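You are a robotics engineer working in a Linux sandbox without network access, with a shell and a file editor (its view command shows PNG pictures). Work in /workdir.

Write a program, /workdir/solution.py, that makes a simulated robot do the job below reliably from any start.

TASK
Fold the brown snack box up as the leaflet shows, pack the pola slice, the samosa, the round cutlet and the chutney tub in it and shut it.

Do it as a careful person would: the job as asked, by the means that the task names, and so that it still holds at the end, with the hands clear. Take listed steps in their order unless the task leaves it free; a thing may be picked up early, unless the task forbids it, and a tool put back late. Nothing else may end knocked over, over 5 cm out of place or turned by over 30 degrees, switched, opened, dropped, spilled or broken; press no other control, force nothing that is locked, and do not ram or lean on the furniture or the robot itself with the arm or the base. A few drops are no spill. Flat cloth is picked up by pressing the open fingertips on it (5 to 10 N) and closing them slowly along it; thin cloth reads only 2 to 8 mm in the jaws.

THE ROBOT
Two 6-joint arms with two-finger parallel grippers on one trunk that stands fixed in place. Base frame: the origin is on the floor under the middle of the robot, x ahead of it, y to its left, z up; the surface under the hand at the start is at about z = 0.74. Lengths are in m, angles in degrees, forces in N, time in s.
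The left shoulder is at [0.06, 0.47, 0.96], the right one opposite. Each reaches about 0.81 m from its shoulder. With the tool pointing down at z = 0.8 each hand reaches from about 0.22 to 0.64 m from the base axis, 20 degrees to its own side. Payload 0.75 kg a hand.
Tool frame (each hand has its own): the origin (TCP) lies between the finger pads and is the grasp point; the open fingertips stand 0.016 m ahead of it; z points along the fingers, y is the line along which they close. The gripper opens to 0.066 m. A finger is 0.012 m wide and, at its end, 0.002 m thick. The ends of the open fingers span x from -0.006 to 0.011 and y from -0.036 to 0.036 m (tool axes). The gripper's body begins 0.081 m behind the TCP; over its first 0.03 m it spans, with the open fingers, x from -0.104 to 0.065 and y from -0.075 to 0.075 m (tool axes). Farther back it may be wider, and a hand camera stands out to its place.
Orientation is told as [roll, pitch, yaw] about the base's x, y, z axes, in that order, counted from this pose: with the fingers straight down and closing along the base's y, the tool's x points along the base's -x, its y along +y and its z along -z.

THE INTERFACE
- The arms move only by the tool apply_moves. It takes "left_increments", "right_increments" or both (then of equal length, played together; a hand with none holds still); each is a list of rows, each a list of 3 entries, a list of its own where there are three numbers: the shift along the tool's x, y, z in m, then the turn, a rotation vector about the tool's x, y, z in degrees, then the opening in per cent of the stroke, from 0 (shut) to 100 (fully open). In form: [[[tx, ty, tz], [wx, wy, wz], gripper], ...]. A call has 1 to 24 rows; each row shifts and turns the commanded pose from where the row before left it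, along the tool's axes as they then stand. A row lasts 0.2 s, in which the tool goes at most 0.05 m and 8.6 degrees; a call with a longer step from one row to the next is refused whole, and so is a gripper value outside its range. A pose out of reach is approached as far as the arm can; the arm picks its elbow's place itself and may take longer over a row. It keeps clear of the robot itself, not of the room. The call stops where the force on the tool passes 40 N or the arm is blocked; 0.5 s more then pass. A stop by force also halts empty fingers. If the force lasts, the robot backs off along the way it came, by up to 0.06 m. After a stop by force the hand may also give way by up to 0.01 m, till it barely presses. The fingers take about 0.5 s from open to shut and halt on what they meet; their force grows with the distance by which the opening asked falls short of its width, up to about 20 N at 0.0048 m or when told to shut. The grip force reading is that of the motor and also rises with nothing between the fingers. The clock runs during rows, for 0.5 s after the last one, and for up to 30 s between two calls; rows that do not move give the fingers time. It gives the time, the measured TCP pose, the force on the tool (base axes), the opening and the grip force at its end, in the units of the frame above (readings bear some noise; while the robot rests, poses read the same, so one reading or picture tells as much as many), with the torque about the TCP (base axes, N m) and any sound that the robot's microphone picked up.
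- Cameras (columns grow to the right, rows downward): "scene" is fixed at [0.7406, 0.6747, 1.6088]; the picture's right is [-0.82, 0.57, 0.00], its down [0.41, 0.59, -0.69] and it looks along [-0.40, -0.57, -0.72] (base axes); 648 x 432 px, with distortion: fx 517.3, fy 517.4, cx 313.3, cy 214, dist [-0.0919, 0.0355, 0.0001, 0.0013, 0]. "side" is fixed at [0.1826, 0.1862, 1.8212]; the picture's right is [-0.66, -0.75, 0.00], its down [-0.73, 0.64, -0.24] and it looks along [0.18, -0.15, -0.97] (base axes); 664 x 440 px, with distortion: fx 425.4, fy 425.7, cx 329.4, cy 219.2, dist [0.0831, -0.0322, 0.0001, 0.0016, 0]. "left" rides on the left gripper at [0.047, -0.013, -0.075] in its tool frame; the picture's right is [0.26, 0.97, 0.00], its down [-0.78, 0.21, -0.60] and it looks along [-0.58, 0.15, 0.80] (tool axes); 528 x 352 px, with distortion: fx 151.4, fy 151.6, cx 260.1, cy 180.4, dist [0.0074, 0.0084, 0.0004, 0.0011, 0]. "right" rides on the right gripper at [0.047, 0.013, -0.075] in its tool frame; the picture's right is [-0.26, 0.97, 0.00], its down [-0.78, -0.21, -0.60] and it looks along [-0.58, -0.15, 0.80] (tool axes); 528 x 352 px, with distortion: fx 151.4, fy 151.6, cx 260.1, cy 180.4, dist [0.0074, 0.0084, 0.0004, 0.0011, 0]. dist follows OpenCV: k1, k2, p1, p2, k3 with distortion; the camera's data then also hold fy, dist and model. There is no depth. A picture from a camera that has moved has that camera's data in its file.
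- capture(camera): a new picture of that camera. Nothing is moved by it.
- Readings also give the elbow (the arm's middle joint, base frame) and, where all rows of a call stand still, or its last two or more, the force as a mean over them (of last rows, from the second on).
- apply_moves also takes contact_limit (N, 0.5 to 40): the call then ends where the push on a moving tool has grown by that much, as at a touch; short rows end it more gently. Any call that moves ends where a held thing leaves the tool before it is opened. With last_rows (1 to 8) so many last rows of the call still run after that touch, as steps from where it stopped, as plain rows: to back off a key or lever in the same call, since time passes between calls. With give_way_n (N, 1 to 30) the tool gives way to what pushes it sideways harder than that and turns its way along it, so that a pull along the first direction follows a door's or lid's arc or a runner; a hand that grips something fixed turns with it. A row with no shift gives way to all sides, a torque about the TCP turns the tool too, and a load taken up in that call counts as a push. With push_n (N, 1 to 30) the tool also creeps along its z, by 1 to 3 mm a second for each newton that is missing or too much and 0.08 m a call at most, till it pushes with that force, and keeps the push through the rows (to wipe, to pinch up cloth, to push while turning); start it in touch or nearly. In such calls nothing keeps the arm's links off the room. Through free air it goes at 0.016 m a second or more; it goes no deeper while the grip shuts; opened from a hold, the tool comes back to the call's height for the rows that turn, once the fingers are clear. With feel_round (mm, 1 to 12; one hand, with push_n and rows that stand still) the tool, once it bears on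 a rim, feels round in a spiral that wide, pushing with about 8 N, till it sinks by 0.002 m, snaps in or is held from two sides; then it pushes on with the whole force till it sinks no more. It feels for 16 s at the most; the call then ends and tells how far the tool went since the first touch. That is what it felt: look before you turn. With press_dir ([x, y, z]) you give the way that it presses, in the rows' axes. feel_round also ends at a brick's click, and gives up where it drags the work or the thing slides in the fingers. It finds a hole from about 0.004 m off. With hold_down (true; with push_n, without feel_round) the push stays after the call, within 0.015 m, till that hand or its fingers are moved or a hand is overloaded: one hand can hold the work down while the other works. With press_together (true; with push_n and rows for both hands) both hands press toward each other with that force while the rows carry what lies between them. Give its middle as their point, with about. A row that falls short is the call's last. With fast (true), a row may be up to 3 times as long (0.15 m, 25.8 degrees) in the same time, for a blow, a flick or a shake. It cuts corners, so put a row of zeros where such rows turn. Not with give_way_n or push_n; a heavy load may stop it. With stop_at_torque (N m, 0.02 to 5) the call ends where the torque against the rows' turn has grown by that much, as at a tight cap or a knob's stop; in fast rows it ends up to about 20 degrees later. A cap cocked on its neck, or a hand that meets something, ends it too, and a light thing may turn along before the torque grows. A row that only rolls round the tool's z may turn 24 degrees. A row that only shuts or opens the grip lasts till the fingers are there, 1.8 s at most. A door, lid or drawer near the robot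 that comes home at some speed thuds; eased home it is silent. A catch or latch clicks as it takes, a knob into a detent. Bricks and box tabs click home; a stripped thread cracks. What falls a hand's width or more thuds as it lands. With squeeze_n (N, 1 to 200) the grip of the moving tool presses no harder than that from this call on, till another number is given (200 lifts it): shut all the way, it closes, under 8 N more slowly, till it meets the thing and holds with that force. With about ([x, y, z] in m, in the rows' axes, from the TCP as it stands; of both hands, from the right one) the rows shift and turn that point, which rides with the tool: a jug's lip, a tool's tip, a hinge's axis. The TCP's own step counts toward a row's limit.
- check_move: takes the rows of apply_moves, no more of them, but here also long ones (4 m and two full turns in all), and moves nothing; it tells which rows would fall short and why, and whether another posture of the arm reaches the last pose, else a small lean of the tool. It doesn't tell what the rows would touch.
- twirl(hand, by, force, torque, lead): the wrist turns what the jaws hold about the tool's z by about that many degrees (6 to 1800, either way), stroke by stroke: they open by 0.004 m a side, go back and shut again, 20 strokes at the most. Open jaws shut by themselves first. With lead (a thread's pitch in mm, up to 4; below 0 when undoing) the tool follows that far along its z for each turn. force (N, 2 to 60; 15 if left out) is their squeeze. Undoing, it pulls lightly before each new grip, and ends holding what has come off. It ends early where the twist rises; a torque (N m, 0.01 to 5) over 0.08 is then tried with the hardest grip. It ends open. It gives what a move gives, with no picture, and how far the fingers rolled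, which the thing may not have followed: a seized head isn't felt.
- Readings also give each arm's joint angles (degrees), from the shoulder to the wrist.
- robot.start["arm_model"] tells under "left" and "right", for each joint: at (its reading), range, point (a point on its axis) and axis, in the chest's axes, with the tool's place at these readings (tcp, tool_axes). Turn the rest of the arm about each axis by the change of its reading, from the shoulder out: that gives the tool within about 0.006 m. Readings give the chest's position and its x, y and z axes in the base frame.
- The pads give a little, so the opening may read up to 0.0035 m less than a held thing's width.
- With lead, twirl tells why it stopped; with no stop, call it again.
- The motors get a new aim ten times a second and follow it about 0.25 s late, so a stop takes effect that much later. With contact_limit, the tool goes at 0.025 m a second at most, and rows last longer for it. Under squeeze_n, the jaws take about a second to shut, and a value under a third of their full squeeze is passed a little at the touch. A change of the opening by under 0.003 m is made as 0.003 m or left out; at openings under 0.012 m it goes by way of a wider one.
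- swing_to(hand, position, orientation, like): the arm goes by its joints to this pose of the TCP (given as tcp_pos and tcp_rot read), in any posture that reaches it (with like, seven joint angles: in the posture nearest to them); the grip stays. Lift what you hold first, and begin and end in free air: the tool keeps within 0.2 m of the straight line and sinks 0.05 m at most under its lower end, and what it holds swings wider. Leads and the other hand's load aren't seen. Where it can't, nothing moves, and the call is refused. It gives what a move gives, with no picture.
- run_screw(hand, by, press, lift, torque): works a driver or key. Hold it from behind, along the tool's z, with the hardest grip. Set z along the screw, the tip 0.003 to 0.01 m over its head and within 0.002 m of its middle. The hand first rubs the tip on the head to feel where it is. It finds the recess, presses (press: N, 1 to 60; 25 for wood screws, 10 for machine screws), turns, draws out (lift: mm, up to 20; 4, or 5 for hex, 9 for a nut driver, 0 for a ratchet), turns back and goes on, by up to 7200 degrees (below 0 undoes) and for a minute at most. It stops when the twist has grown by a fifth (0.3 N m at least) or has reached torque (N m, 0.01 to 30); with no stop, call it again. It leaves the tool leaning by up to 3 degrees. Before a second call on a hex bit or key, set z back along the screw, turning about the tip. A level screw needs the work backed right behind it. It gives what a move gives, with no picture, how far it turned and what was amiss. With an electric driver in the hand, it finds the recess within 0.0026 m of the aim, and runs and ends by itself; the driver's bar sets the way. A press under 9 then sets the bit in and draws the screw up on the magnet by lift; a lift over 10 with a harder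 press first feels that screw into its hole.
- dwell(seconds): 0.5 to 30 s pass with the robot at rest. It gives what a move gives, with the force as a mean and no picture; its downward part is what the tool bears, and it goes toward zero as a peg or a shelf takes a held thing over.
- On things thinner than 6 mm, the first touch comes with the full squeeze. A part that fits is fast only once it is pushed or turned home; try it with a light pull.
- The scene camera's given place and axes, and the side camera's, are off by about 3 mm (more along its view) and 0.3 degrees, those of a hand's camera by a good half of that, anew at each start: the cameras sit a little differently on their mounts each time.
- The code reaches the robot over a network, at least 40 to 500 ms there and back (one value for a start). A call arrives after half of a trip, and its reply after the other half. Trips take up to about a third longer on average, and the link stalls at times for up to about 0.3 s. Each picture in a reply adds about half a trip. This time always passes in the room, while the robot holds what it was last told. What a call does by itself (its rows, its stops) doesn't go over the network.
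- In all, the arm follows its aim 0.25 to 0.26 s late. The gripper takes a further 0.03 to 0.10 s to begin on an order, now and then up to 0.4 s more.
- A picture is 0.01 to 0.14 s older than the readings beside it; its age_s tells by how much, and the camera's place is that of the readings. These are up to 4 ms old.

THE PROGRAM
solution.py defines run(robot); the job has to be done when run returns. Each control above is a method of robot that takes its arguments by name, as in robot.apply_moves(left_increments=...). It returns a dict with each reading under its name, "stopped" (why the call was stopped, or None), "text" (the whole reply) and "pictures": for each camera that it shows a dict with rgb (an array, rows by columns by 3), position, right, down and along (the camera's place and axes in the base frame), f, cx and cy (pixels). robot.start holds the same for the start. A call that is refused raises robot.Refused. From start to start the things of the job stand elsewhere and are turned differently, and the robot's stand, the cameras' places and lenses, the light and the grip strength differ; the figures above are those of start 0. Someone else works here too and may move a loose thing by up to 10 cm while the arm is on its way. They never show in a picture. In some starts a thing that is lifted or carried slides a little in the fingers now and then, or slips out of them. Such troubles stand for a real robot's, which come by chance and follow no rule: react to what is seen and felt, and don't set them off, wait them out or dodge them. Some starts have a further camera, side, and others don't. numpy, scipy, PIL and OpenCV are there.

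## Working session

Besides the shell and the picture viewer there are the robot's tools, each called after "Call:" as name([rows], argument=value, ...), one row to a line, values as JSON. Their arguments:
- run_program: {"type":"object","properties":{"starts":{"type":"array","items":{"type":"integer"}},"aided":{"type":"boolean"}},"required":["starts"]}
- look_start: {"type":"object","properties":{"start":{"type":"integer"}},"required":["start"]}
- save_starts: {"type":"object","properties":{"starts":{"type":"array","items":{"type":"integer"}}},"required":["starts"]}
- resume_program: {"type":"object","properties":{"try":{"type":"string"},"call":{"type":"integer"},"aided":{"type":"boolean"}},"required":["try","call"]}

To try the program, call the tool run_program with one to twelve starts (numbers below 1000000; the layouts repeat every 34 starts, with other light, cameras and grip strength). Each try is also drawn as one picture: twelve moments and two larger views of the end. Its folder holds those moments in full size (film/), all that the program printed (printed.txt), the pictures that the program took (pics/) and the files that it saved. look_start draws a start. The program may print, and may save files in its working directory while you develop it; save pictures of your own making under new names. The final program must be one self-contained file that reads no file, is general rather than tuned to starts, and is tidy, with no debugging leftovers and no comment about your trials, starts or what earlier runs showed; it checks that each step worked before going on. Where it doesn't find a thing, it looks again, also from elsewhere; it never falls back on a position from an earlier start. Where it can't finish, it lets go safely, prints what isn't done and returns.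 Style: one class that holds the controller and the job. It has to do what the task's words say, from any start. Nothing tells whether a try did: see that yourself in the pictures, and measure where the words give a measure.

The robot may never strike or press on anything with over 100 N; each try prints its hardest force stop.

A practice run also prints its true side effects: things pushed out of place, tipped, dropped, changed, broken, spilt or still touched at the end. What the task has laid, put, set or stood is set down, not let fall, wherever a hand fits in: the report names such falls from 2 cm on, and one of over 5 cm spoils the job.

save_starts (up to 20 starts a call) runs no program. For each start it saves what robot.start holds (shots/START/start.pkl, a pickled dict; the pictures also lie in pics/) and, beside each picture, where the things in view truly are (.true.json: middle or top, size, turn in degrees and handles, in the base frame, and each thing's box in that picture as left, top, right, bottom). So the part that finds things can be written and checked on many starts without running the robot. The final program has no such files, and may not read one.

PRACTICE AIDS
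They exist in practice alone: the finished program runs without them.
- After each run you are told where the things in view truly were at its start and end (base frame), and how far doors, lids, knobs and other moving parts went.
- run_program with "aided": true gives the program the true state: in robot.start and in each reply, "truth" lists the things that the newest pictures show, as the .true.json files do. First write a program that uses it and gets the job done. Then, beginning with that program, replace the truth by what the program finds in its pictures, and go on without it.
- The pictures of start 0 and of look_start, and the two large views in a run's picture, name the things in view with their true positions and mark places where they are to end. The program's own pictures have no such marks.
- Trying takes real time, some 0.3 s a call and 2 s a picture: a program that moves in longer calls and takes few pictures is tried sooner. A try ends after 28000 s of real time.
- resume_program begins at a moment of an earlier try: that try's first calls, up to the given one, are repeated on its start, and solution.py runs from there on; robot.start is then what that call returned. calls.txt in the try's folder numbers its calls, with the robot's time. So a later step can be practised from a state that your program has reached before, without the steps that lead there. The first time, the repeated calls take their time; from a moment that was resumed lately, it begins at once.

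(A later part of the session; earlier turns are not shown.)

```bash
cd /workdir; cat src/e_fold.py
```

```text
    # ------------------------------------------------------------ folding flaps that lie on the table

    def bearing(self, hand):
        """How hard the tool reads to press down."""
        return self.reading[hand + '_wrist_force'][2]

    def flap_way(self, name):
        """The place along a crease, the style and the most tilt with which the left hand can rock its flap, or None."""
        back = -np.sign(PANELS[name]['axis'][1]) * (-1 if 'side' in name else 0)
        for most in (42, 37, 32):
            for along in dict.fromkeys((0.0, 0.035 * back, 0.07 * back)):
                crease = crease_frame(self.box, name, along)
                style = crease.hinge[0] > self.table_edge - 0.003 and self.style('left', lambda flip, lean: [
                    tip_at(in_plane(crease, out, up), jaws_across(crease, tilt, flip, lean))
                    for out, up, tilt in ((crease.length - 0.029, 0.06, -3), (crease.length - 0.029, 0, -3),
                                          (0.012, 0.015, most), (-0.003, 0, most))],
                    (0, 10, -10) if along != 0.07 * back else (0, 10, -10, 20, -20, 30, -30))
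                if style:
                    return along, style, most
        return None

    def fold_flap(self, name, goal, least, stage):
        """Rock a flap up and curl it over to the goal, until it stays at the least angle."""
        for count in range(12):
            if count == 0 or self.flap_way(name) is None or (stage == 'blank' and self.box[name] >= 60):
                stage = 'sides' if stage == 'blank' and self.box[name] >= 60 else stage
                self.place_box(stage)
            way = self.flap_way(name)
            if way is None:
                raise Failure(f'the {name} is out of reach')
            crease = crease_frame(self.box, name, way[0])
            out = max(crease.length * np.cos(np.radians(crease.angle)) - 0.029, -0.012)
            self.approach('left', tip_at(in_plane(crease, out, 0.066), jaws_across(crease, 0, *way[1])))
            angle = self.box[name]
            if angle < least:
                self.may_be(name, max(angle - 6, 0), min(angle + 75, 105))
                if angle < 29:
                    self.rock(name, *way, goal, (0, 0.4, -0.3)[count % 3])
                elif self.curl(name, way[0], goal):
                    goal = min(goal + 5, 172)
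                self.look('left')
            if self.box[name] >= least:
                return
        raise Failure(f'the {name} does not stay up')

    def unhook(self, pose, tilt, width):
        """Open the jaws about the fingertip that stands on the card, and lift them off."""
        self.follow('left', [dict(pose(tilt + t * (20 - tilt), width + t * (STROKE - width), 12),
                                  opening=width + t * (STROKE - width)) for t in np.linspace(0, 1, 9)[1:]], squeeze_n=200)
        p, _ = self.aimed('left')
        self.follow('left', [dict(load=np.zeros(6)), dict(p=p + 0.01 * Z), dict(p=p + 0.055 * Z)], speed=0.08)
        self.trace('left', 'off')

    def rock(self, name, along, style, most, goal, nudge):
        """With one finger pressing at the crease, shut the other on the flap's edge and rock both inward.

        A low flap follows by friction, for which the outer finger must reach down to the table and the arm
        pushes inward as well; a higher one slides into the jaws."""
        hand, (flip, lean), crease = 'left', style, crease_frame(self.box, name, along)
        edge = (in_plane(crease, crease.length, -CARD / 2, crease.angle) - crease.hinge) @ crease.out
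        press, push, inset, least = (27, 8, 0.004, edge - 0.012) if crease.angle < 12 else (22, 0, 0.002, 0)
        least = max(least, crease.length * np.cos(np.radians(goal)))
        level = nudge - np.degrees(0.0028 / (edge + inset)) if crease.angle < 4 else -3

        def pose(tilt, opening, force, push=0.0, inset=inset, outward=0.008):
            point = in_plane(crease, -inset, CARD / 2)
            return pressing(tip_at(point, jaws_across(crease, tilt, flip, lean), -flip * opening / 2),
                            point + outward * crease.out, -force * Z - push * crease.out)

        wide = min(STROKE, edge + inset + 0.01)
        start = pose(level, wide, 0, 0, inset + 0.005)
        self.follow(hand, [dict(start, p=start['p'] + 0.006 * Z, opening=wide)], speed=0.08)
        self.settle(hand)
        self.follow(hand, [start, dict(pose(level, wide, 7, 0, inset + 0.005, 0.02), rows=2), dict(opening=edge + inset, rows=3),
                           dict(load=pose(level, edge, press - 7)['load'], rows=3)], speed=0.03)
        self.trace(hand, f'touch {along} {style} {most} {level:.1f}')
        self.give_in(hand)
        force = min(press, press + 27 - self.bearing(hand))
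        self.follow(hand, [dict(pose(level, edge + inset, force), rows=2), dict(opening=least, rows=4 if push else 6),
                           dict(load=pose(level, edge, force, push)['load'], rows=2)], squeeze_n=8 if push else 15)
        self.trace(hand, f'pinch {np.degrees(np.arcsin(flip * self.pose(hand)[1][2, 1])):.1f}')
        width = self.reading[hand + '_opening'] + 0.002
        most = np.clip(goal - max(25, np.degrees(np.arccos(min(1, (width - inset) / crease.length)))), level + 1, most)
        self.follow(hand, [dict(rows=1)] + [pose(tilt, width, force - max(tilt - 15, 0) / 7, push)
                                            for tilt in np.linspace(level, most, 10)[1:]] + [dict(rows=3)], squeeze_n=15)
        self.trace(hand, 'rock')
        self.unhook(pose, most, self.reading[hand + '_opening'] + 0.002)

    def curl(self, name, along, goal):
        """With one finger standing well inside a raised flap, lift and push it over with the other.

        Returns whether the jaws could get as far as the goal from the flap's present angle."""
        hand, crease = 'left', crease_frame(self.box, name, along)

        def pose(flip, lean, tilt, opening, force=0.0, grip=0.0):
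            return dict(pressing(tip_at(point, jaws_across(crease, tilt, flip, lean), -flip * opening / 2), point,
                                 -force * Z), opening=opening - grip)

        for most in (33, 28, 23, 18):
            inset, way = curl_plan(crease.length, crease.angle, most, goal)
            point = in_plane(crease, -inset, CARD / 2)
            style = self.style(hand, lambda *style: [pose(*style, way[0, 1], STROKE), pose(*style, *way[len(way) // 2, 1:]),
                                                     pose(*style, *way[-1, 1:])])
            if style:
                break
        else:
            raise Failure(f'the {name} is out of reach')
        start = pose(*style, way[0, 1], STROKE)
        self.travel(hand, start['p'] + 0.006 * Z, start['R'], STROKE, 0.08)
        self.settle(hand)
        self.follow(hand, [start, dict(pose(*style, way[0, 1], STROKE, 16), rows=3)], speed=0.03)
        force = 23 + np.clip(19 - self.bearing(hand), -10, 8)
        self.trace(hand, f'anchor {inset * 1000:.0f} {style} {most} {force:.0f}')
        self.follow(hand, [dict(pose(*style, way[0, 1], STROKE, force), rows=2)])
        for part in np.array_split(way, min(4, len(way))):
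            self.follow(hand, [pose(*style, tilt, width, force, np.interp(fold, [50, 90], [0.004, 0.0025]))
                               for fold, tilt, width in part], rate=25, squeeze_n=11 if part[-1, 0] < 75 else 16)
            force += 0.8 * ((20 if part[-1, 0] < 105 else 16) - self.bearing(hand))
            self.trace(hand, f'curl {I(part[-1] * [1, 1, 1000])} {force:.0f}')
        self.follow(hand, [dict(rows=14)])
        self.unhook(lambda *where: pose(*style, *where), *way[-1, 1:])
        return way[-1, 0] > goal - 1

    # ------------------------------------------------------------ ears and front wall

    def turn_ear(self, name, goal):
        """Take an ear by its faces and turn it about its upright crease to this angle and back."""
        hand, side = 'left', PANELS[name]['parent']

        def grip(fold, flip, lean, depth=0.0, force=0.0):
            crease = crease_frame(dict(self.box, **{side: 87}) if self.box[name] < 45 else self.box, name)
            down = -crease.axis * np.sign(crease.axis[2])
            across = turn(crease.axis, fold) @ crease.up
            along = turn(across, lean) @ down
            R = np.array([np.cross(flip * across, along), flip * across, along]).T
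            return pressing(tip_at(in_plane(crease, 0.045, 0, fold) + depth * down, R), crease.hinge, force * down)

        style = self.style(hand, lambda *style: [grip(fold, *style) for fold in np.linspace(self.box[name], goal, 5)],
                           (0, 6, -6, 12, -12))
        if style is None:
            raise Failure(f'the {name} is out of reach')
        self.may_be(name, self.box[name] - 21, self.box[name] + 9)
        self.approach(hand, grip(self.box[name], *style, -0.045), 0.04)
        angle = self.box[name]
        self.may_be(name, angle - 6, 111)
        self.follow(hand, [grip(angle, *style, -0.035), grip(angle, *style), dict(opening=0, rows=4)], speed=0.08,
                    squeeze_n=200)
        self.trace(hand, f'grip {style}')
        if self.reading[hand + '_opening'] > 0.001:
            self.follow(hand, [grip(fold, *style, 0, 4) for fold in np.linspace(angle, goal, 2 + int((goal - angle) / 8))]
                        + [dict(rows=15)], rate=45)
            self.trace(hand, f'ear {goal:.0f}')
            self.follow(hand, [grip(fold, *style, 0, 4) for fold in np.linspace(goal, goal * 0.6, 7)[1:]], rate=45)
        self.let_go(hand, 0.03, 0.05)
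        self.follow(hand, [dict(opening=STROKE, rows=3)])
        self.look(hand)

    def hold_down(self, hand, y, force):
        """Press on the base with both fingers, leaning away from the other hand, and stay there."""
        def pose(flip, lean, up=0.0):
            return tip_at(self.at(0, y, CARD + up), jaws_across(crease_frame(self.box, 'near side'), 0, flip, lean))

        style = next(style for style in ((1, 32), (1, -32), (-1, 32), (-1, -32))
                     if pose(*style)['R'][2, 0] > 0 and (pose(*style)['R'][1, 2] < 0) == (hand == 'left'))
        self.approach(hand, pose(*style, 0.07), 0.04)
        self.follow(hand, [pose(*style, 0.01)], speed=0.1)
        self.follow(hand, [pose(*style), dict(pressing(pose(*style), self.at(0, y, CARD), -force * Z), rows=3)], speed=0.04)
        self.trace(hand, 'hold')

    def lift_off(self, hand):
        p, R = self.aimed(hand)
        self.follow(hand, [dict(load=np.zeros(6), rows=2), dict(p=p - 0.03 * R[:, 2]), dict(p=p - 0.09 * R[:, 2])],
                    speed=0.1)

    def lift_front(self):
        """Lift the front wall by the edge of its flange with one fingertip."""
        def stroke(wall, flip, lean, force=0.0, off=0.0, up=0.0):
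            crease, inner = crease_frame(self.box, 'front'), self.box['inner'] + 4.5 * force
            R, t = panel_frames(dict(self.box, front=wall, top=2.5 * force, inner=inner))['inner']
            down = -turn(crease.axis, max(70, wall + 2.5 * force + inner)) @ crease.out
            point = (t + R @ [0, -0.2025, -CARD / 2] + np.interp(wall, [30, 72], [reach, 0.022]) * down
                     + off * crease.out + up * Z)
            return dict(pressing(tip_at(point, jaws_across(crease, -20, flip, lean), flip * STROKE / 2), point,
                                 force * turn(crease.axis, 30) @ R[:, 2]), opening=STROKE)

        def way(*style):
            wall = self.box['front']
            return ([stroke(wall, *style, 0, 0.012, up) for up in (0.07, 0.02, 0)]
                    + [stroke(wall, *style), dict(stroke(wall, *style, 1.5), rows=3)]
                    + [stroke(angle, *style, 3.5) for angle in np.linspace(wall, 88, 10)[1:]])

        hand = 'right'
        reach = np.clip(0.0465 * np.sin(np.radians(self.box['front'] + self.box['inner'])) - 0.002, 0.006, 0.014)
        style = self.style(hand, way)
        if style is None:
            raise Failure('the front wall is out of reach')
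        self.approach(hand, way(*style)[0])
        stops = way(*style)
        self.may_be('front', 0, 60, 2)
        self.follow(hand, stops[1:3], speed=0.08)
        self.settle(hand)
        self.trace(hand, f'under {style} {reach * 1000:.0f}')
        self.follow(hand, stops[3:] + [dict(rows=10)], speed=0.06)
        self.trace(hand, 'lifted')
        self.follow(hand, [stroke(70, *style, 1.5), stroke(50, *style), stroke(50, *style, 0, 0.012),
                           stroke(50, *style, 0, 0.012, 0.04)], speed=0.1)
        self.trace(hand, 'off')
        self.look(hand)

    def crease_top(self, depth=0.005, last=(15, 103)):
        """Clamp the flange together with the narrow top of the front wall, and bend the crease below that."""
        def grip(wall, slope, flip, lean, out=0.0, opening=CARD, effort=0.0):
            crease = crease_frame(self.box, 'front')
            hinge, way = in_plane(crease, 0.048, 0, wall), turn(crease.axis, slope) @ crease.out
            pose = tip_at(hinge + out * way, jaws_across(crease, slope - 90, flip, lean), flip * min(opening - CARD, 0.04) / 2)
            bend = effort * 0.27
            force = (np.clip(0.007 * (wall - start), -0.25, 0.25) - bend) / 0.048 * turn(crease.axis, wall) @ crease.up
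            return dict(pose, load=pressing(pose, hinge, force)['load'] + np.r_[0, 0, 0, bend * crease.axis], opening=opening)

        hand, start = 'right', self.box['front']
        slope = start + self.box['inner']
        style = self.style(hand, lambda *style: [grip(start, slope, *style, 0.065), grip(start, slope, *style),
                                                 grip(*last, *style)])
        if style is None:
            raise Failure('the front wall is out of reach')
        self.approach(hand, grip(start, slope, *style, 0.065, STROKE))
        self.unsure['front'] = [dict(front=wall, top=top, inner=20) for wall in range(15, 61, 3) for top in range(0, 61, 6)]
        self.follow(hand, [grip(start, slope, *style, -depth, STROKE)], speed=0.08)
        self.settle(hand)
        self.trace(hand, f'around {style}')
        self.follow(hand, [grip(start, slope, *style, -depth, opening) for opening in np.linspace(0.043, CARD, 7)]
                    + [dict(opening=0, rows=3)], squeeze_n=200)
        self.trace(hand, 'clamp')
        for part in np.array_split(np.linspace(0, 1, 13)[1:], 6):
            self.follow(hand, [dict(grip(start + t * t * (last[0] - start), slope + t * (last[1] - slope), *style,
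                                         -depth * (1 - t), CARD, min(1, 5 * t)), opening=0) for t in part], speed=0.05)
            self.trace(hand, f'lower {part[-1]:.2f}')
        self.follow(hand, [dict(rows=12)])
        self.trace(hand, 'dwell')
        self.follow(hand, [dict(grip(40, 100, *style), opening=0)], speed=0.05)
        self.let_go(hand, STROKE, 0.065)
        self.trace(hand, 'off')
        self.look(hand)

    def keep_on(self, hand, stop, **options):
        """Go to a stop while the other hand presses, also if the card slips in the jaws, which ends both hands' effort."""
        other = OTHER[hand]
        held = dict(zip('pR', self.aimed(other)), load=self.arms[other].load, rows=2)
        before = [forward(arm, arm.q)[:2] for arm in self.arms.values()]
        try:
            self.follow(hand, [stop], 0.05, **options)
        except Failure:
            if 'left the tool' not in str(self.reading['stopped']):
                raise
            for arm, command in zip(self.arms.values(), before):
                arm.command = command
            self.follow(other, [held])
            self.keep_on(hand, stop, **options)

    def roll_front(self):
        """Push the front wall up with one finger, fold its flange over the ears with the other and pinch both."""
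        def behind(wall, tilt, flip, lean, off=0.0, opening=STROKE, effort=1.0):
            """The outer fingertip at the back of the wall."""
            crease = crease_frame(self.box, 'front')
            point = in_plane(crease, 0.038, -CARD / 2 - 0.01 * np.tan(np.radians(max(0, 60 - wall))), wall) + off * crease.out
            return dict(pressing(tip_at(point, jaws_across(crease, tilt, flip, lean), flip * opening / 2), point,
                                 effort * 6.5 * turn(crease.axis, max(wall, 60)) @ crease.up), opening=opening, rows=2)

        def rolled(total, flip, lean, force=0.0, off=0.0):
            """The inner fingertip on the flange, folded this far from the upright wall, and the outer one behind that."""
            crease = crease_frame(self.box, 'front')
            top = np.interp(total, [55, 115, 180], [42, 66, 72])
            R, t = panel_frames(dict(self.box, front=89, top=top, inner=total - top))['inner']
            inner = t + R @ [0, np.interp(total, [125, 160], [-0.194, -0.186]), -CARD / 2 - off]
            span = in_plane(crease, min(0.038, (inner - crease.hinge)[2]), -CARD / 2, 89) - inner
            tilt, opening = np.degrees(np.arctan2(span[2], span @ crease.out)), np.linalg.norm(span)
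            pose = tip_at(inner, jaws_across(crease, tilt, flip, lean), -flip * opening / 2)
            prop = max(0, 0.26 - np.cross(inner - crease.hinge, force * R[:, 2]) @ crease.axis) / 0.038
            load = (pressing(pose, inner, force * R[:, 2])['load']
                    + pressing(pose, in_plane(crease, 0, 0.038), -prop * crease.out)['load'])
            return dict(pose, load=load * np.interp(total, [122, 142], [1, 0]), rows=2, tilt=tilt,
                        opening=(opening - 0.0002 * force) * (total < 122))

        def way(*style):
            wall, bent = self.box['front'], min(self.box['top'] + self.box['inner'], 100)
            first, over = behind(wall, -25, *style, 0.01, effort=0), rolled(bent, *style, 0, 0.008)
            return ([dict(first, p=first['p'] + 0.05 * Z), first, behind(wall, -25, *style, effort=0)]
                    + [behind(angle, -25, *style) for angle in np.linspace(wall, 89, 6)[1:]]
                    + [behind(89, over['tilt'], *style), over]
                    + [rolled(total, *style, min(7, 0.2 * (total - bent))) for total in np.r_[bent:122:9, 128, 145, 162, 178]])

        hand = 'right'
        style = self.style(hand, way)
        if style is None:
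            raise Failure('the front wall is out of reach')
        self.approach(hand, way(*style)[0])
        stops = way(*style)
        self.unsure['front'] = [dict(front=wall, top=46, inner=inner) for wall in range(20, 90, 4)
                                for inner in range(12, 81, 8)] + [LOCKED]
        self.follow(hand, stops[1:2], speed=0.08)
        self.settle(hand)
        for stop in stops[2:]:
            self.keep_on(hand, stop, squeeze_n=200)
            self.trace(hand, f'roll {stop["opening"] * 1000:.0f}')
        out = crease_frame(self.box, 'front').out
        for pull, lift in ((0, 0), (0, 8), (12, 0), (12, 8), (0, -12), (16, 8)):
            self.keep_on(hand, dict(pressing(stops[-1], stops[-1]['p'], pull * out + lift * Z), rows=4), squeeze_n=200)
            self.trace(hand, f'work {pull} {lift} g{self.reading["right_grasp_force"]}')
            if self.reading[hand + '_opening'] < 0.0095:
                break
        self.keep_on(hand, dict(load=np.zeros(6), rows=3))
        if 0.006 < self.reading[hand + '_opening'] < 0.0105:
            self.click_home(style)
        else:
            self.let_go(hand, STROKE, 0.075)
        self.trace(hand, 'off')
        self.look(hand)

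    def click_home(self, style):
        """Drag the pinched front wall down with the fingers, then press on its top, till its tabs click."""
        def pose(height, inside=0.0, force=0.0, opening=0.0):
            point = in_plane(crease, felt - inside, height)
            return dict(pressing(tip_at(point, jaws_across(crease, 0, *style)), point, -force * Z), opening=opening)

        def press(height, inside, sink):
            start = self.pose(hand)[0][2]
            for force in (14, 22, 29, 35):
                if not self.clicks and self.bearing(hand) < 29 and self.pose(hand)[0][2] > start - sink:
                    self.keep_on(hand, dict(pose(height, inside, force), rows=3), squeeze_n=13)
                    self.trace(hand, f'press {height} {force}')
            self.keep_on(hand, dict(load=np.zeros(6), rows=2))

        hand, crease = 'right', crease_frame(self.box, 'front')
        self.box.update(LOCKED)
        for inside in (0.0015, 0.003, 0):
            p, R = self.pose(hand)
            felt = (p + 0.012 * R[:, 2] - crease.hinge) @ crease.out
            press((p + 0.016 * R[:, 2] - crease.hinge)[2], 0, 0.005)
            self.let_go(hand, 0.02, 0.05)
            self.trace(hand, 'open')
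            if not self.clicks:
                self.follow(hand, [dict(pose(0.063, inside), rows=4), pose(0.056, inside)], speed=0.06)
                self.settle(hand, 0.0007)
                self.follow(hand, [pose(0.0505, inside)], speed=0.03)
                press(0.0505, inside, 0.007)
            self.follow(hand, [dict(p=pose(0.07)['p']), dict(pose(0.08, opening=0.05), rows=3)], speed=0.06)
            if self.clicks or not inside:
                break
            self.follow(hand, [pose(0.022, opening=0.05), dict(opening=0, rows=7)], speed=0.06, squeeze_n=200)
```

```bash
cd /workdir; cat src/d_control.py src/h_job.py
```

```text
# ---------------------------------------------------------------- the job

OTHER = dict(left='right', right='left')
PARKED = dict(left=np.array([0.3, 0.6, 1.0]), right=np.array([0.3, -0.45, 1.0]))
SET = 0.575             # the share of a fold that a crease keeps
LOCKED = dict({name: 89.6 for name in CREASES if 'side' in name or 'front' in name}, top=78.5, inner=100.5)
LID_FOLDS = ([dict(back=back, lid=-2) for back in range(20, 50, 3)] + [dict(back=87, lid=lid) for lid in range(45, 94, 3)]
             + [dict(back=back, lid=lid) for back in range(40, 85, 5) for lid in range(5, 65, 5)])
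SPOTS = [(0.039, 0.041), (0.028, 0.03), (-0.041, 0.041), (0.041, -0.04), (-0.04, -0.04), (-0.05, 0.03), (0.03, -0.05),
         (-0.05, -0.05), (0, 0.045), (0.045, 0), (0, -0.045), (-0.045, 0), (0, 0)]

# For each stage: the least x of the box's middle, how far that must be from the table's edge, the range of its y, how
# far before it the table must be free, and points of the box with the hand that works there and its longest reach.
STAGES = {
    'blank': (0.35, 0.05, (0.0, 0.24), 0, [('left', 0.0965, 0, 0.55)]),
    'sides': (0.4, 0.105, (0.0, 0.28), 0, [('left', 0.0965, -0.145, 0.575)]),
    'lifting': (0.365, 0.06, (0.0, 0.2), 0.2, [('right', 0, -0.1, 0.56), ('left', 0, 0.04, 0.58)]),
    'front': (0.365, 0.06, (0.0, 0.2), 0.16, [('right', 0, -0.1, 0.56), ('left', 0, 0.04, 0.58)]),
    'lid': (0.387, 0.1, (0.05, 0.2), 0, [('left', 0.11, 0.25, 0.54), ('right', 0, -0.01, 0.66)]),
    'packing': (0.375, 0.06, (0.02, 0.2), 0.125, [('right', 0.04, 0.04, 0.665), ('left', 0, 0.02, 0.6)]),
}


class Failure(Exception):
    """A step that could not be done."""


class BoxPacker:
    PARTS = dict(left=slice(BOX_SIZE, BOX_SIZE + 18), right=slice(BOX_SIZE + 18, BOX_SIZE + 36),
                 scene=slice(BOX_SIZE + 36, BOX_SIZE + 42), side=slice(BOX_SIZE + 42, BOX_SIZE + 48))

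    def __init__(self, robot):
        self.robot = robot
        self.arms = {hand: make_arm(robot.start, hand) for hand in HANDS}
        self.fixed = {name: np.zeros(6) for name in ('scene', 'side') if name in robot.start['pictures']}
        self.doubt = np.diag(np.r_[np.zeros(BOX_SIZE), ARM_DOUBT, ARM_DOUBT, ([0.004] * 3 + [0.005] * 3) * 2] ** 2)
        self.box = self.table_edge = self.room = None
        self.unsure = {}            # crease -> the folds that it may have by now
        self.packed = {}            # food -> its outline in the box's frame
        self.clicks = 0
        self.note(robot.start)
        for arm in self.arms.values():
            arm.aim = arm.q

    # ------------------------------------------------------------ moving

    def note(self, reply):
        self.reading = reply
        self.clicks += sum(line.count('click') for line in reply['text'].splitlines() if line.startswith('heard'))
        for hand, arm in self.arms.items():
            arm.q, _ = inverse(arm, np.array(reply[hand + '_tcp_pos']), from_rpy(reply[hand + '_tcp_rot']),
                               np.radians(reply[hand + '_joint angles'])[JOINTS])

    def pose(self, hand):
        """Where the tool is."""
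        return true_pose(self.arms[hand], self.arms[hand].q)

    def aimed(self, hand):
        """Where the tool was last sent."""
        return true_pose(self.arms[hand], self.arms[hand].aim)

    def sync(self, hand):
        """Make the robot's commanded pose known again; the hand must be in free air."""
        arm = self.arms[hand]
        p, R, _, _ = forward(arm, arm.q - give(arm, arm.q, np.zeros(6)))
        angles = Rotation.from_matrix(R @ DOWN).as_euler('xyz', degrees=True)
        self.note(self.robot.swing_to(hand=hand, position=p.tolist(), orientation=angles.tolist(),
                                      like=self.reading[hand + '_joint angles']))
        arm.command, arm.aim, arm.heading, arm.trim, arm.load = (p, R), arm.q, np.zeros(6), np.zeros(6), np.zeros(6)
        arm.adrift = False

    def rows_to(self, hand, q, opening, load):
        """Rows that bring the joints to q, with their friction and their give made up for."""
        arm = self.arms[hand]
        arm.heading = np.clip(arm.heading + (q - arm.aim) / np.radians(0.06), -1, 1)
        arm.aim, arm.opening, arm.load = q, opening, load
        p, R, _, _ = forward(arm, q - give(arm, q, load) + LAG * arm.heading + arm.trim)
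        here, facing = arm.command
        twist = rotvec(facing.T @ R)
        count = int(max(np.linalg.norm(p - here) / 0.048, np.degrees(np.linalg.norm(twist)) / 8.4)) + 1
        arm.command = p, R
        return [[((facing @ spin(twist * i / count)).T @ (p - here) / count).tolist(),
                 np.degrees(twist / count).tolist(), float(np.clip(100 * opening / STROKE, 0, 100))]
                for i in range(count)]

    def play(self, hand, rows, **options):
        for first in range(0, len(rows), 24):
            self.note(self.robot.apply_moves(**{hand + '_increments': rows[first:first + 24]}, **options))
            if self.reading['stopped'] or 'out of reach' in self.reading['text']:
                self.drop_commands()
                raise Failure(f'the {hand} arm was stopped')

    def drop_commands(self):
        """After a stop the robot goes on from where the tools are."""
        for hand, arm in self.arms.items():
            arm.command, arm.adrift, arm.opening = forward(arm, arm.q)[:2], True, self.reading[hand + '_opening']
            arm.aim, arm.heading, arm.trim, arm.load = arm.q, np.zeros(6), np.zeros(6), np.zeros(6)

    def path_rows(self, hand, stops, speed=0.15, rate=35):
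        """Rows along straight lines through stops: dicts of p, R, opening and load, each kept if left out."""
        arm, rows = self.arms[hand], []
        before = dict(vars(arm))
        for stop in stops:
            (here, facing), load = self.aimed(hand), arm.load
            p, R = stop.get('p', here), stop.get('R', facing)
            twist = rotvec(R @ facing.T)
            count = int(max(np.linalg.norm(p - here) / speed, np.degrees(np.linalg.norm(twist)) / rate) / 0.2) + 1
            count = max(count, stop.get('rows', 1))
            for t in np.arange(1, count + 1) / count:
                q, miss = joints_for(arm, here + t * (p - here), spin(t * twist) @ facing, arm.aim)
                if miss > 0.004:
                    vars(arm).update(before)
                    raise Failure(f'the {hand} arm cannot reach {np.round(p, 3)}')
                rows += self.rows_to(hand, q, stop.get('opening', arm.opening),
                                     load + t * (stop.get('load', load) - load))
        return rows

    def follow(self, hand, stops, speed=0.15, rate=35, **options):
        self.play(hand, self.path_rows(hand, stops, speed, rate), **options)

    def headroom(self, p, least):
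        """The height at which a tool over p is clear of the card and of all else that lies on the table."""
        if self.box is None:
            return TABLE + least
        card = card_points(self.box)
        off = np.maximum(np.linalg.norm(card[:, :2] - p[:2], axis=1) - 0.08, 0)
        return max(TABLE + least, (card[:, 2] - off).max() + 0.033)

    def above(self, hand, p, R, least):
        """The point over p that has headroom, drawn toward the shoulder as far as the reach demands."""
        arm = self.arms[hand]
        high = np.r_[p[:2], max(p[2], self.headroom(p, least))]
        for _ in range(12):
            if high[0] < 0.3 or posture(arm, high, R, 12) is not None:
                break
            high = high + 0.005 * unit((arm.points[1] - high) * [1, 1, 0])
        return high

    def travel(self, hand, p, R, opening=None, least=0.085, level=False):
        """Go to a pose by the joints, over the top of everything; level keeps a load flat."""
        arm = self.arms[hand]
        goal = posture(arm, self.above(hand, p, R, least), R, 8)
        if goal is None:
            raise Failure(f'the {hand} arm cannot reach {np.round(p, 3)}')
        if not self.arms[OTHER[hand]].load.any() and abs(p[1]) < 0.4:
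            self.park(OTHER[hand])
        here, facing = self.aimed(hand)
        rows = self.path_rows(hand, [dict(p=self.above(hand, here, facing, least), load=np.zeros(6))])
        if arm.adrift:
            self.play(hand, rows)
            self.sync(hand)
            rows = []
        start = arm.aim
        count = int(np.degrees(abs(goal - start) / [4.5, 5, 6, 7, 7, 8]).max()) + 1
        for t in np.arange(1, count + 1) / count:
            q = start + t * (goal - start)
            point, axes = true_pose(arm, q)
            point[2] = max(point[2], self.headroom(point, least))
            upright = spin(np.cross(axes @ unit(facing[2] + t * (R[2] - facing[2])), Z)) @ axes
            for wish in [upright] * level + [axes]:
                raised, miss = joints_for(arm, point, wish, q)
                if miss < 0.01:
                    q = raised
                    break
            rows += self.rows_to(hand, q, arm.opening if opening is None else opening, np.zeros(6))
        self.play(hand, rows)
        if np.linalg.norm(self.aimed(hand)[0] - p) > 0.001:
            self.follow(hand, [dict(p=p, R=R)])

    def park(self, hand):
        """Take a hand out of the other one's way and out of the cameras' sight of the box."""
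        if np.linalg.norm(self.pose(hand)[0] - PARKED[hand]) > 0.03:
            self.travel(hand, PARKED[hand], DOWN, STROKE, 0.12)

    def settle(self, hand, within=0.0012, tries=4):
        """In free air, work off what the joints still miss of their aim."""
        arm = self.arms[hand]
        for _ in range(tries):
            miss = arm.aim - arm.q
            if np.linalg.norm(self.pose(hand)[0] - self.aimed(hand)[0]) < within and abs(miss).max() < 0.008:
                break
            off = abs(miss) > np.radians(0.06)
            onward = off & (miss * arm.heading > 0)
            arm.trim = arm.trim + miss * np.where(onward, 1, 0.3 * off)
            arm.heading = np.where(off & ~onward, np.sign(miss), arm.heading)
            self.play(hand, self.rows_to(hand, arm.aim, arm.opening, arm.load))

    def give_in(self, hand):
        """In touch, accept the tool's place as it is, so that only the load asked for acts on it."""
        arm = self.arms[hand]
        off = np.r_[self.pose(hand)[0] - self.aimed(hand)[0], 0, 0, 0]
        arm.trim = arm.trim + np.linalg.solve(forward(arm, arm.q)[2], off)

    def style(self, hand, poses, leans=(0, 10, -10, 20, -20, 30, -30)):
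        """The way round and the lean in which the arm goes most easily through poses(flip, lean), or None."""
        arm, costs = self.arms[hand], {}
        for lean in leans:
            if costs and abs(lean) > min(costs.values()):
                break
            for flip in (1, -1):
                path = poses(flip, lean)
                joints = track(arm, path)
                if joints is not None:
                    q = np.degrees(joints)
                    low = min((pose['p'] + HAND @ pose['R'].T)[:, 2].min() for pose in path) - TABLE
                    costs[flip, lean] = (abs(lean) + 2 * max(0, 35 - q[:, 2].min()) + 2 * max(0, 22 - abs(q[:, 4]).min())
                                         + 500 * max(0, 0.04 - low) + 0.03 * abs(q[0, 5] - np.degrees(arm.aim[5]))
                                         + 0.02 * abs(q[:, 5]).max())
        return min(costs, key=costs.get, default=None)

    def let_go(self, hand, opening, rise=0.03):
        """Ease the grip, stop pressing, open the jaws and draw back along the fingers."""
        eased = min(opening, max(self.reading[hand + '_opening'] + 0.005, 0.012))
        p, R = self.aimed(hand)
        self.follow(hand, [dict(opening=eased, rows=3), dict(load=np.zeros(6)), dict(p=p - 0.004 * R[:, 2]),
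                           dict(opening=opening, rows=2), dict(p=p - rise * R[:, 2])], speed=0.08, squeeze_n=200)

    def withdraw(self):
        """Let go of whatever the hands hold or press, and park them."""
        for hand in HANDS:
            for _ in range(3):
                try:
                    if np.linalg.norm(self.pose(hand)[0] - PARKED[hand]) > 0.03:
                        self.let_go(hand, min(STROKE, self.reading[hand + '_opening'] + 0.012), 0.025)
                        self.arms[hand].laden = False
                        self.park(hand)
                    break
                except (Failure, self.robot.Refused):
                    self.drop_commands()

    # ------------------------------------------------------------ looking

    def view(self, camera, picture=None):
        """A picture from where its camera is believed to be, and how that place follows from the errors."""
        picture = picture or self.robot.capture(camera=camera)['pictures'][camera]
        follows = np.zeros((6, len(self.doubt)))
        if camera in self.fixed:
            view = make_view(picture)
            follows[:, self.PARTS[camera]] = np.eye(6)
            return dict(moved_view(view, view['position'], self.fixed[camera]), follows=follows)
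        arm = self.arms[camera]
        view = make_view(picture, arm.mount, self.reading[camera + '_opening'], arm.laden)
        q, _ = inverse(arm, *view['tool'], arm.q)
        p, R = true_pose(arm, q)
        lever = R @ (arm.mount[0] + arm.error[12:15])
        stand, mount = np.eye(6), np.kron(np.eye(2), R)
        stand[:3, 3:], mount[:3, 3:] = -cross_matrix(p - arm.points[1]), cross_matrix(lever) @ R
        follows[:, self.PARTS[camera]] = np.hstack([forward(arm, q + arm.error[:6])[2], stand, mount])
        return dict(view, position=p + lever, axes=arm.mount[1] @ (R @ spin(arm.error[15:])).T, tool=(p, R),
                    follows=follows)

    def fit(self, views, box, shift, twist, reaches, unsure=()):
        """One fit of the box, from a guess that may be off by shift (m) and twist (degrees)."""
        creases = [(4 if name in self.unsure else 1.2) * (abs(box[name]) > 0.5 and name not in unsure) for name in CREASES]
        loose = np.r_[shift, shift, 0, 0, 0, np.radians([twist] + creases), np.zeros(len(self.doubt) - BOX_SIZE)]
        doubt = self.doubt + np.diag(loose ** 2)
        follows = np.vstack([np.eye(BOX_SIZE, len(doubt))] + [view['follows'] for view in views])
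        jitter = np.concatenate([[1e-6] * BOX_SIZE] + [[0.0002] * 3 + [0.0003] * 3 if view['tool'] is None
                                                       else [0.0007] * 3 + [0.003] * 3 for view in views])
        prior = follows @ doubt @ follows.T + np.diag(jitter ** 2)
        state, posterior, support = fit_box(box, views, prior, reaches, unsure)
        gain = np.linalg.solve(prior, follows @ doubt).T
        change = gain @ state
        found, visible = np.sum(list(support.values()), 0)
        seen = [moved_view(view, pivot(view), motion) for view, motion in zip(views, state[BOX_SIZE:].reshape(-1, 6))]
        return SimpleNamespace(box=moved_box(box, change), change=change, support=support, views=seen, found=found,
                               doubt=doubt - gain @ (prior - posterior) @ gain.T, share=found / max(visible, 60))

    def accept(self, fit):
        self.box, self.doubt = fit.box, (fit.doubt + fit.doubt.T) / 2
        self.doubt[6:BOX_SIZE] = self.doubt[:, 6:BOX_SIZE] = 0
        for hand, arm in self.arms.items():
            arm.error = arm.error + fit.change[self.PARTS[hand]]
        for name in self.fixed:
            self.fixed[name] = self.fixed[name] + fit.change[self.PARTS[name]]

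    def look(self, *cameras, lost=False):
        """Find the box anew and measure the creases that have been worked on; returns how far it had moved."""
        views, before = [self.view(camera) for camera in cameras], self.box
        fit = self.fit(views, before, 0.006, 2, (16, 12, 8, 5, 3, 3), self.unsure)
        if lost or fit.share < 0.6:
            views += [self.view(camera) for camera in self.fixed if camera not in cameras]
            guesses = [before] + [search_box(some, before, before['p'] - 0.15, before['p'] + 0.15,
                                             yaw_of(before['R']) + np.arange(-40, 41, 4))
                                  for some in (views, views[-len(self.fixed):])]
            fit = max((self.fit(views, guess, 0.012, 4, (20, 16, 12, 8, 5, 3, 3), self.unsure) for guess in guesses),
                      key=lambda fit: fit.share)
        self.check(fit)
        if fit.share < 0.45:
            raise Failure('the box is not to be made out')
        if self.unsure:
            box = dict(fit.box)
            for name in sorted(self.unsure, key=CREASES.index):
                box.update(max(self.unsure[name], key=lambda folds: fold_score(fit.views, dict(box, **folds), name)))
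            fit = self.fit(views, box, 0.004, 1.5, (5, 3, 3))
        self.accept(fit)
        self.unsure = {}
        return np.linalg.norm(self.box['p'] - before['p']) + 0.1 * np.linalg.norm(rotvec(self.box['R'] @ before['R'].T))

    def may_be(self, name, low, high, step=3):
        """Have the next look measure a crease between these angles."""
        self.unsure[name] = [{name: angle} for angle in np.arange(low, high + 1, step)]

    def approach(self, hand, pose, opening=STROKE):
        """Hover at a pose and look from there; what was planned holds only if the box is still about where it was."""
        self.travel(hand, pose['p'], pose['R'], opening)
        if self.look(hand) > 0.025:
            raise Failure('the box has moved')

    def view_from(self, hand, point, height, yaw=0, roll=0):
        """Go over a point to look at it, with the tool leaning and drawn toward the shoulder as far as it must."""
        outward = unit((point - self.arms[hand].points[1]) * [1, 1, 0])
        heading = turn(outward, roll) @ turn(Z, np.degrees(np.arctan2(outward[1], outward[0])) + yaw) @ DOWN
        for lean, short in [(lean, 0) for lean in (0, 10, 20, 30)] + [(35, 0.02 * n) for n in range(12)]:
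            R = turn(np.cross(outward, Z), lean) @ heading
            p = point - short * outward - height * R[:, 2]
            p[2] = max(p[2], self.headroom(p, 0.085))
            if posture(self.arms[hand], p, R, 25) is not None:
                break
        self.travel(hand, p, R, STROKE)

    def at(self, *point):
        """A point of the box's frame (m, z from the table) in the base frame."""
        return self.box['p'] + self.box['R'] @ (np.array(point) - CARD / 2 * Z)

    # ------------------------------------------------------------ the work place

    def survey(self):
        """Find the blank, learn from it how the arms truly stand, and map the table."""
        for hand in HANDS:
            self.sync(hand)
            self.park(hand)
        views = [self.view(camera) for camera in self.fixed]
        self.find_blank(views)
        for hand, middle in (('right', -0.13), ('left', 0.02)):
            for height, yaw, roll in ((0.16, 0, 0), (0.12, -65, 15), (0.12, 60, -15), (0.1, -25, -5)):
                self.view_from(hand, self.at(0, middle, 0), height, yaw, roll)
                picture, doubt = self.robot.capture(camera=hand)['pictures'][hand], self.doubt
                self.accept(self.fit([self.view(hand, picture)], self.box, 0, 0, (25, 25, 25, 16, 16, 12, 8, 5, 3)))
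                self.doubt = doubt
                fit = self.fit([self.view(hand, picture)], self.box, 0, 0, (8, 5, 3, 3))
                self.check(fit)
                if fit.share < 0.4:
                    raise Failure('the blank is not to be made out')
                self.accept(fit)
                views += fit.views
        self.table_edge, self.room = map_table(views, self.box)

    def find_blank(self, views):
        for _ in range(2):
            guess = search_box(views, flat_box(0, 0, 0), (0.2, -0.3), (0.75, 0.5), range(-180, 180, 4))
            fit = self.fit(views, guess, 0.01, 3, (8, 8, 5, 3, 3))
            self.check(fit)
            if fit.share > 0.5:
                return self.accept(fit)
            self.view_from('left', np.array([0.4, 0.15, TABLE]), 0.28)
            views = [self.view(camera) for camera in ('left', *self.fixed)]
        raise Failure('the blank is not to be seen')

    def place_box(self, stage):
        """Slide the box, unless it already lies well, to where the hands reach the points of a stage of the work."""
        nearest, support, span, free, reaches = STAGES[stage]
        outline = np.r_[(card_points(self.box)[::4] - self.box['p']) @ self.box['R'], [(-0.02, -free, 0), (0.02, -free, 0)]]
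        flat = max(self.box['near side'], self.box['far side']) < 60

        def cost(places, yaw):
            points, R = places[:, None] + outline @ turn(Z, yaw).T, turn(Z, yaw)[:2, :2]
            crowded = 0.02 - self.room(points) - np.minimum(points[..., 2] - TABLE, 0.02) * (points[..., 1] < places[:, 1:2])
            terms = [10 * crowded.max(1), 3 * (nearest - places[:, 0]), 5 * (self.table_edge + support - places[:, 0]),
                     span[0] - places[:, 1], places[:, 1] - span[1]]
            terms += [np.linalg.norm(places[:, :2] + R @ [x, y] - self.arms[hand].points[1, :2], axis=1) - most
                      for hand, x, y, most in reaches]
            return np.maximum(terms, 0).sum(0)

        for _ in range(4):
            here, yaw = self.box['p'], yaw_of(self.box['R'])
            places = np.array([(x, y, here[2]) for x in np.arange(0.3, 0.56, 0.005) for y in np.arange(-0.06, 0.36, 0.005)])
            costs = cost(places, yaw * flat)
            snug = np.max([cost(places + step, yaw * flat) for step in (0.01 * X, -0.01 * X, 0.012 * Y, -0.012 * Y)], 0)
            best = np.argmin(costs + 0.3 * snug + 0.01 * np.linalg.norm(places - here, axis=1))
            if (flat or abs(yaw) < 7) and cost(here[None], yaw)[0] < costs[best] + (0.06 if flat else 0.015):
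                return
            self.trace('left', f'place {stage} {I(places[best][:2] * 1000)} {costs[best]:.3f} now {cost(here[None], yaw)[0]:.3f}')
            if self.arms['left'].load.any():
                self.lift_off('left')
            (self.drag_blank if flat else self.shift_box)(places[best])

    def drag_blank(self, place):
        """Wipe the flat blank toward a place with the fingertips, which it follows by a little over half."""
        def pose(share, flip, lean, up=0.0, force=0.0):
            point = self.at(0, y, CARD + up) + (share / 0.6 - 1 / 3) * shift
            return pressing(tip_at(point, jaws_across(crease_frame(self.box, 'back'), 0, flip, lean)), point, -force * Z)

        shift = (place - self.box['p']) * min(1, 0.11 / np.linalg.norm(place - self.box['p']))
        for y in (0.03, 0.12, 0.22):
            style = self.style('left', lambda *style: [pose(0, *style, 0.07), pose(0, *style), pose(1, *style)], (0, 15, -15))
            if style:
                break
        else:
            raise Failure('the blank is out of reach')
        self.approach('left', pose(0, *style, 0.07))
        self.follow('left', [pose(0, *style, 0.008)], speed=0.08)
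        self.follow('left', [pose(0, *style), dict(pose(0, *style, force=11), rows=3), pose(1, *style, force=11)], speed=0.05)
        self.lift_off('left')
        self.box['p'] = self.box['p'] + shift
        self.look('left', lost=True)

    def shift_box(self, place):
        """Take a standing wall by its faces and slide the box to another place, square to the table."""
        def grip(share, flip, lean, height=0.022):
            box = dict(self.box, p=self.box['p'] + share * (place - self.box['p']),
                       R=turn(Z, (1 - share) * yaw_of(self.box['R'])))
            crease = crease_frame(box, name, along)
            out = -0.003 if name == 'front' else 0.008 / np.tan(np.radians(box[name]))
            return tip_at(in_plane(crease, out, height), jaws_across(crease, 0, flip, lean))

        for hand, name, along in (('left', 'near side', 0), ('left', 'far side', 0), ('left', 'far side', -0.06),
                                  ('left', 'near side', 0.06), ('right', 'front', 0), ('right', 'near side', -0.05)):
            style = self.box[name] >= 60 and self.style(hand, lambda *style: [
                grip(0, *style, 0.07), grip(0, *style), grip(0.5, *style), grip(1, *style), grip(1, *style, 0.07)],
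                (0, 10, -10, 20, -20))
            if style:
                break
        else:
            raise Failure('no wall of the box is within reach')
        self.approach(hand, grip(0, *style, 0.07), 0.05)
        self.follow(hand, [grip(0, *style, 0.055), grip(0, *style), dict(opening=0, rows=4)], speed=0.08, squeeze_n=12)
        self.trace(hand, f'grip {name} {along} {style}')
        if self.reading[hand + '_opening'] > 0.001:
            self.follow(hand, [grip(share, *style) for share in (0.25, 0.5, 0.75, 1)] + [dict(rows=2)], speed=0.08, rate=15)
            self.box.update(p=place, R=np.eye(3))
        self.let_go(hand, 0.04, 0.05)
        self.look(hand)

    # ------------------------------------------------------------ the steps

    def raise_sides(self):
        for name, stage in (('far side', 'blank'), ('near side', 'sides')):
            if self.box[name] < 82:
                self.fold_flap(name, 164, 82, stage)

    def turn_ears(self):
        for name, goal, least in (('far front ear', 154, 78), ('near front ear', 154, 78),
                                  ('far back ear', 163, 83), ('near back ear', 163, 83)):
            if self.box[name] < least:
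                self.place_box('sides')
                self.turn_ear(name, goal)
            if self.box[name] < least:
                raise Failure(f'the {name} does not stay in')

    def crease_flange(self):
        self.fold_flap('inner', 84, 34, 'sides')

    def hold_at(self, stage):
        """Have the box at the place for a stage, held down by the left hand."""
        self.place_box(stage)
        if not self.arms['left'].load.any():
            self.hold_down('left', 0.04, 25)

    def lock_front(self):
        if self.box['top'] < 25:
            if self.box['front'] < 25:
                self.hold_at('lifting')
                self.lift_front()
            if self.box['front'] < 25:
                raise Failure('the front wall does not stay up')
            self.hold_at('front')
            self.crease_top()
        if self.box['top'] < 25:
            raise Failure('the top of the front wall is not creased')
        self.hold_at('front')
        self.roll_front()
        self.lift_off('left')
        if self.box['front'] < 84:
            raise Failure('the front wall is not locked')

    def fold_lid_flaps(self):
        for name, goal, least in (('near wing', 160, 88), ('far wing', 160, 88), ('tuck', 98, 47)):
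            if self.box[name] < least:
                self.fold_flap(name, goal, least, 'lid')

    def raise_back(self):
        if self.box['back'] < 20:
            self.place_box('lid')
            self.hold_down('right', -0.01, 18)
            self.raise_lid()
        if self.box['back'] < 20:
            raise Failure('the back wall does not stay up')

    def shut_lid(self):
        if self.box['back'] + self.box['lid'] < 175:
            self.push_lid()
            self.tuck_in()
            self.park('left')
            self.view_from('right', self.at(0, -0.06, 0), 0.2)
            self.look('right', *self.fixed)
        if self.box['back'] + self.box['lid'] < 175:
            raise Failure('the lid does not stay shut')

    def recover(self):
        """After a mishap, clear the hands and see how things stand."""
        self.withdraw()
        if self.room is not None:
            self.view_from('left', self.at(0, 0, 0), 0.2)
            self.look('left', *self.fixed)

    def steps(self):
        return ([('finding the blank', self.survey), ('raising the sides', self.raise_sides),
                 ('turning the ears in', self.turn_ears), ('creasing the front wall', self.crease_flange),
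                 ('locking the front wall', self.lock_front), ('folding the lid\'s flaps', self.fold_lid_flaps),
                 ('raising the back wall', self.raise_back)]
                + [(f'packing the {name}', functools.partial(self.pack, name)) for name in FOODS]
                + [('shutting the lid', self.shut_lid)])

    def attempt(self, step, tries=5):
        """Do a step, again after each mishap; returns the last trouble, or None once it has worked."""
        trouble = None
        for _ in range(tries):
            try:
                if trouble:
                    self.recover()
                step()
                return None
            except (Failure, self.robot.Refused) as failure:
                trouble = failure
                self.trace('left', f'TROUBLE {failure}')
                if not isinstance(failure, Failure):
                    self.drop_commands()
        return trouble

    def work(self):
        steps = self.steps()
        while steps and (trouble := self.attempt(steps[0][1])) is None:
            steps.pop(0)
        self.withdraw()
        if steps:
            print(f'Stopped because {trouble}. Not done: {", ".join(what for what, _ in steps)}.')
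        else:
            print('The box is folded, packed and shut.')


def run(robot):
    BoxPacker(robot).work()
```

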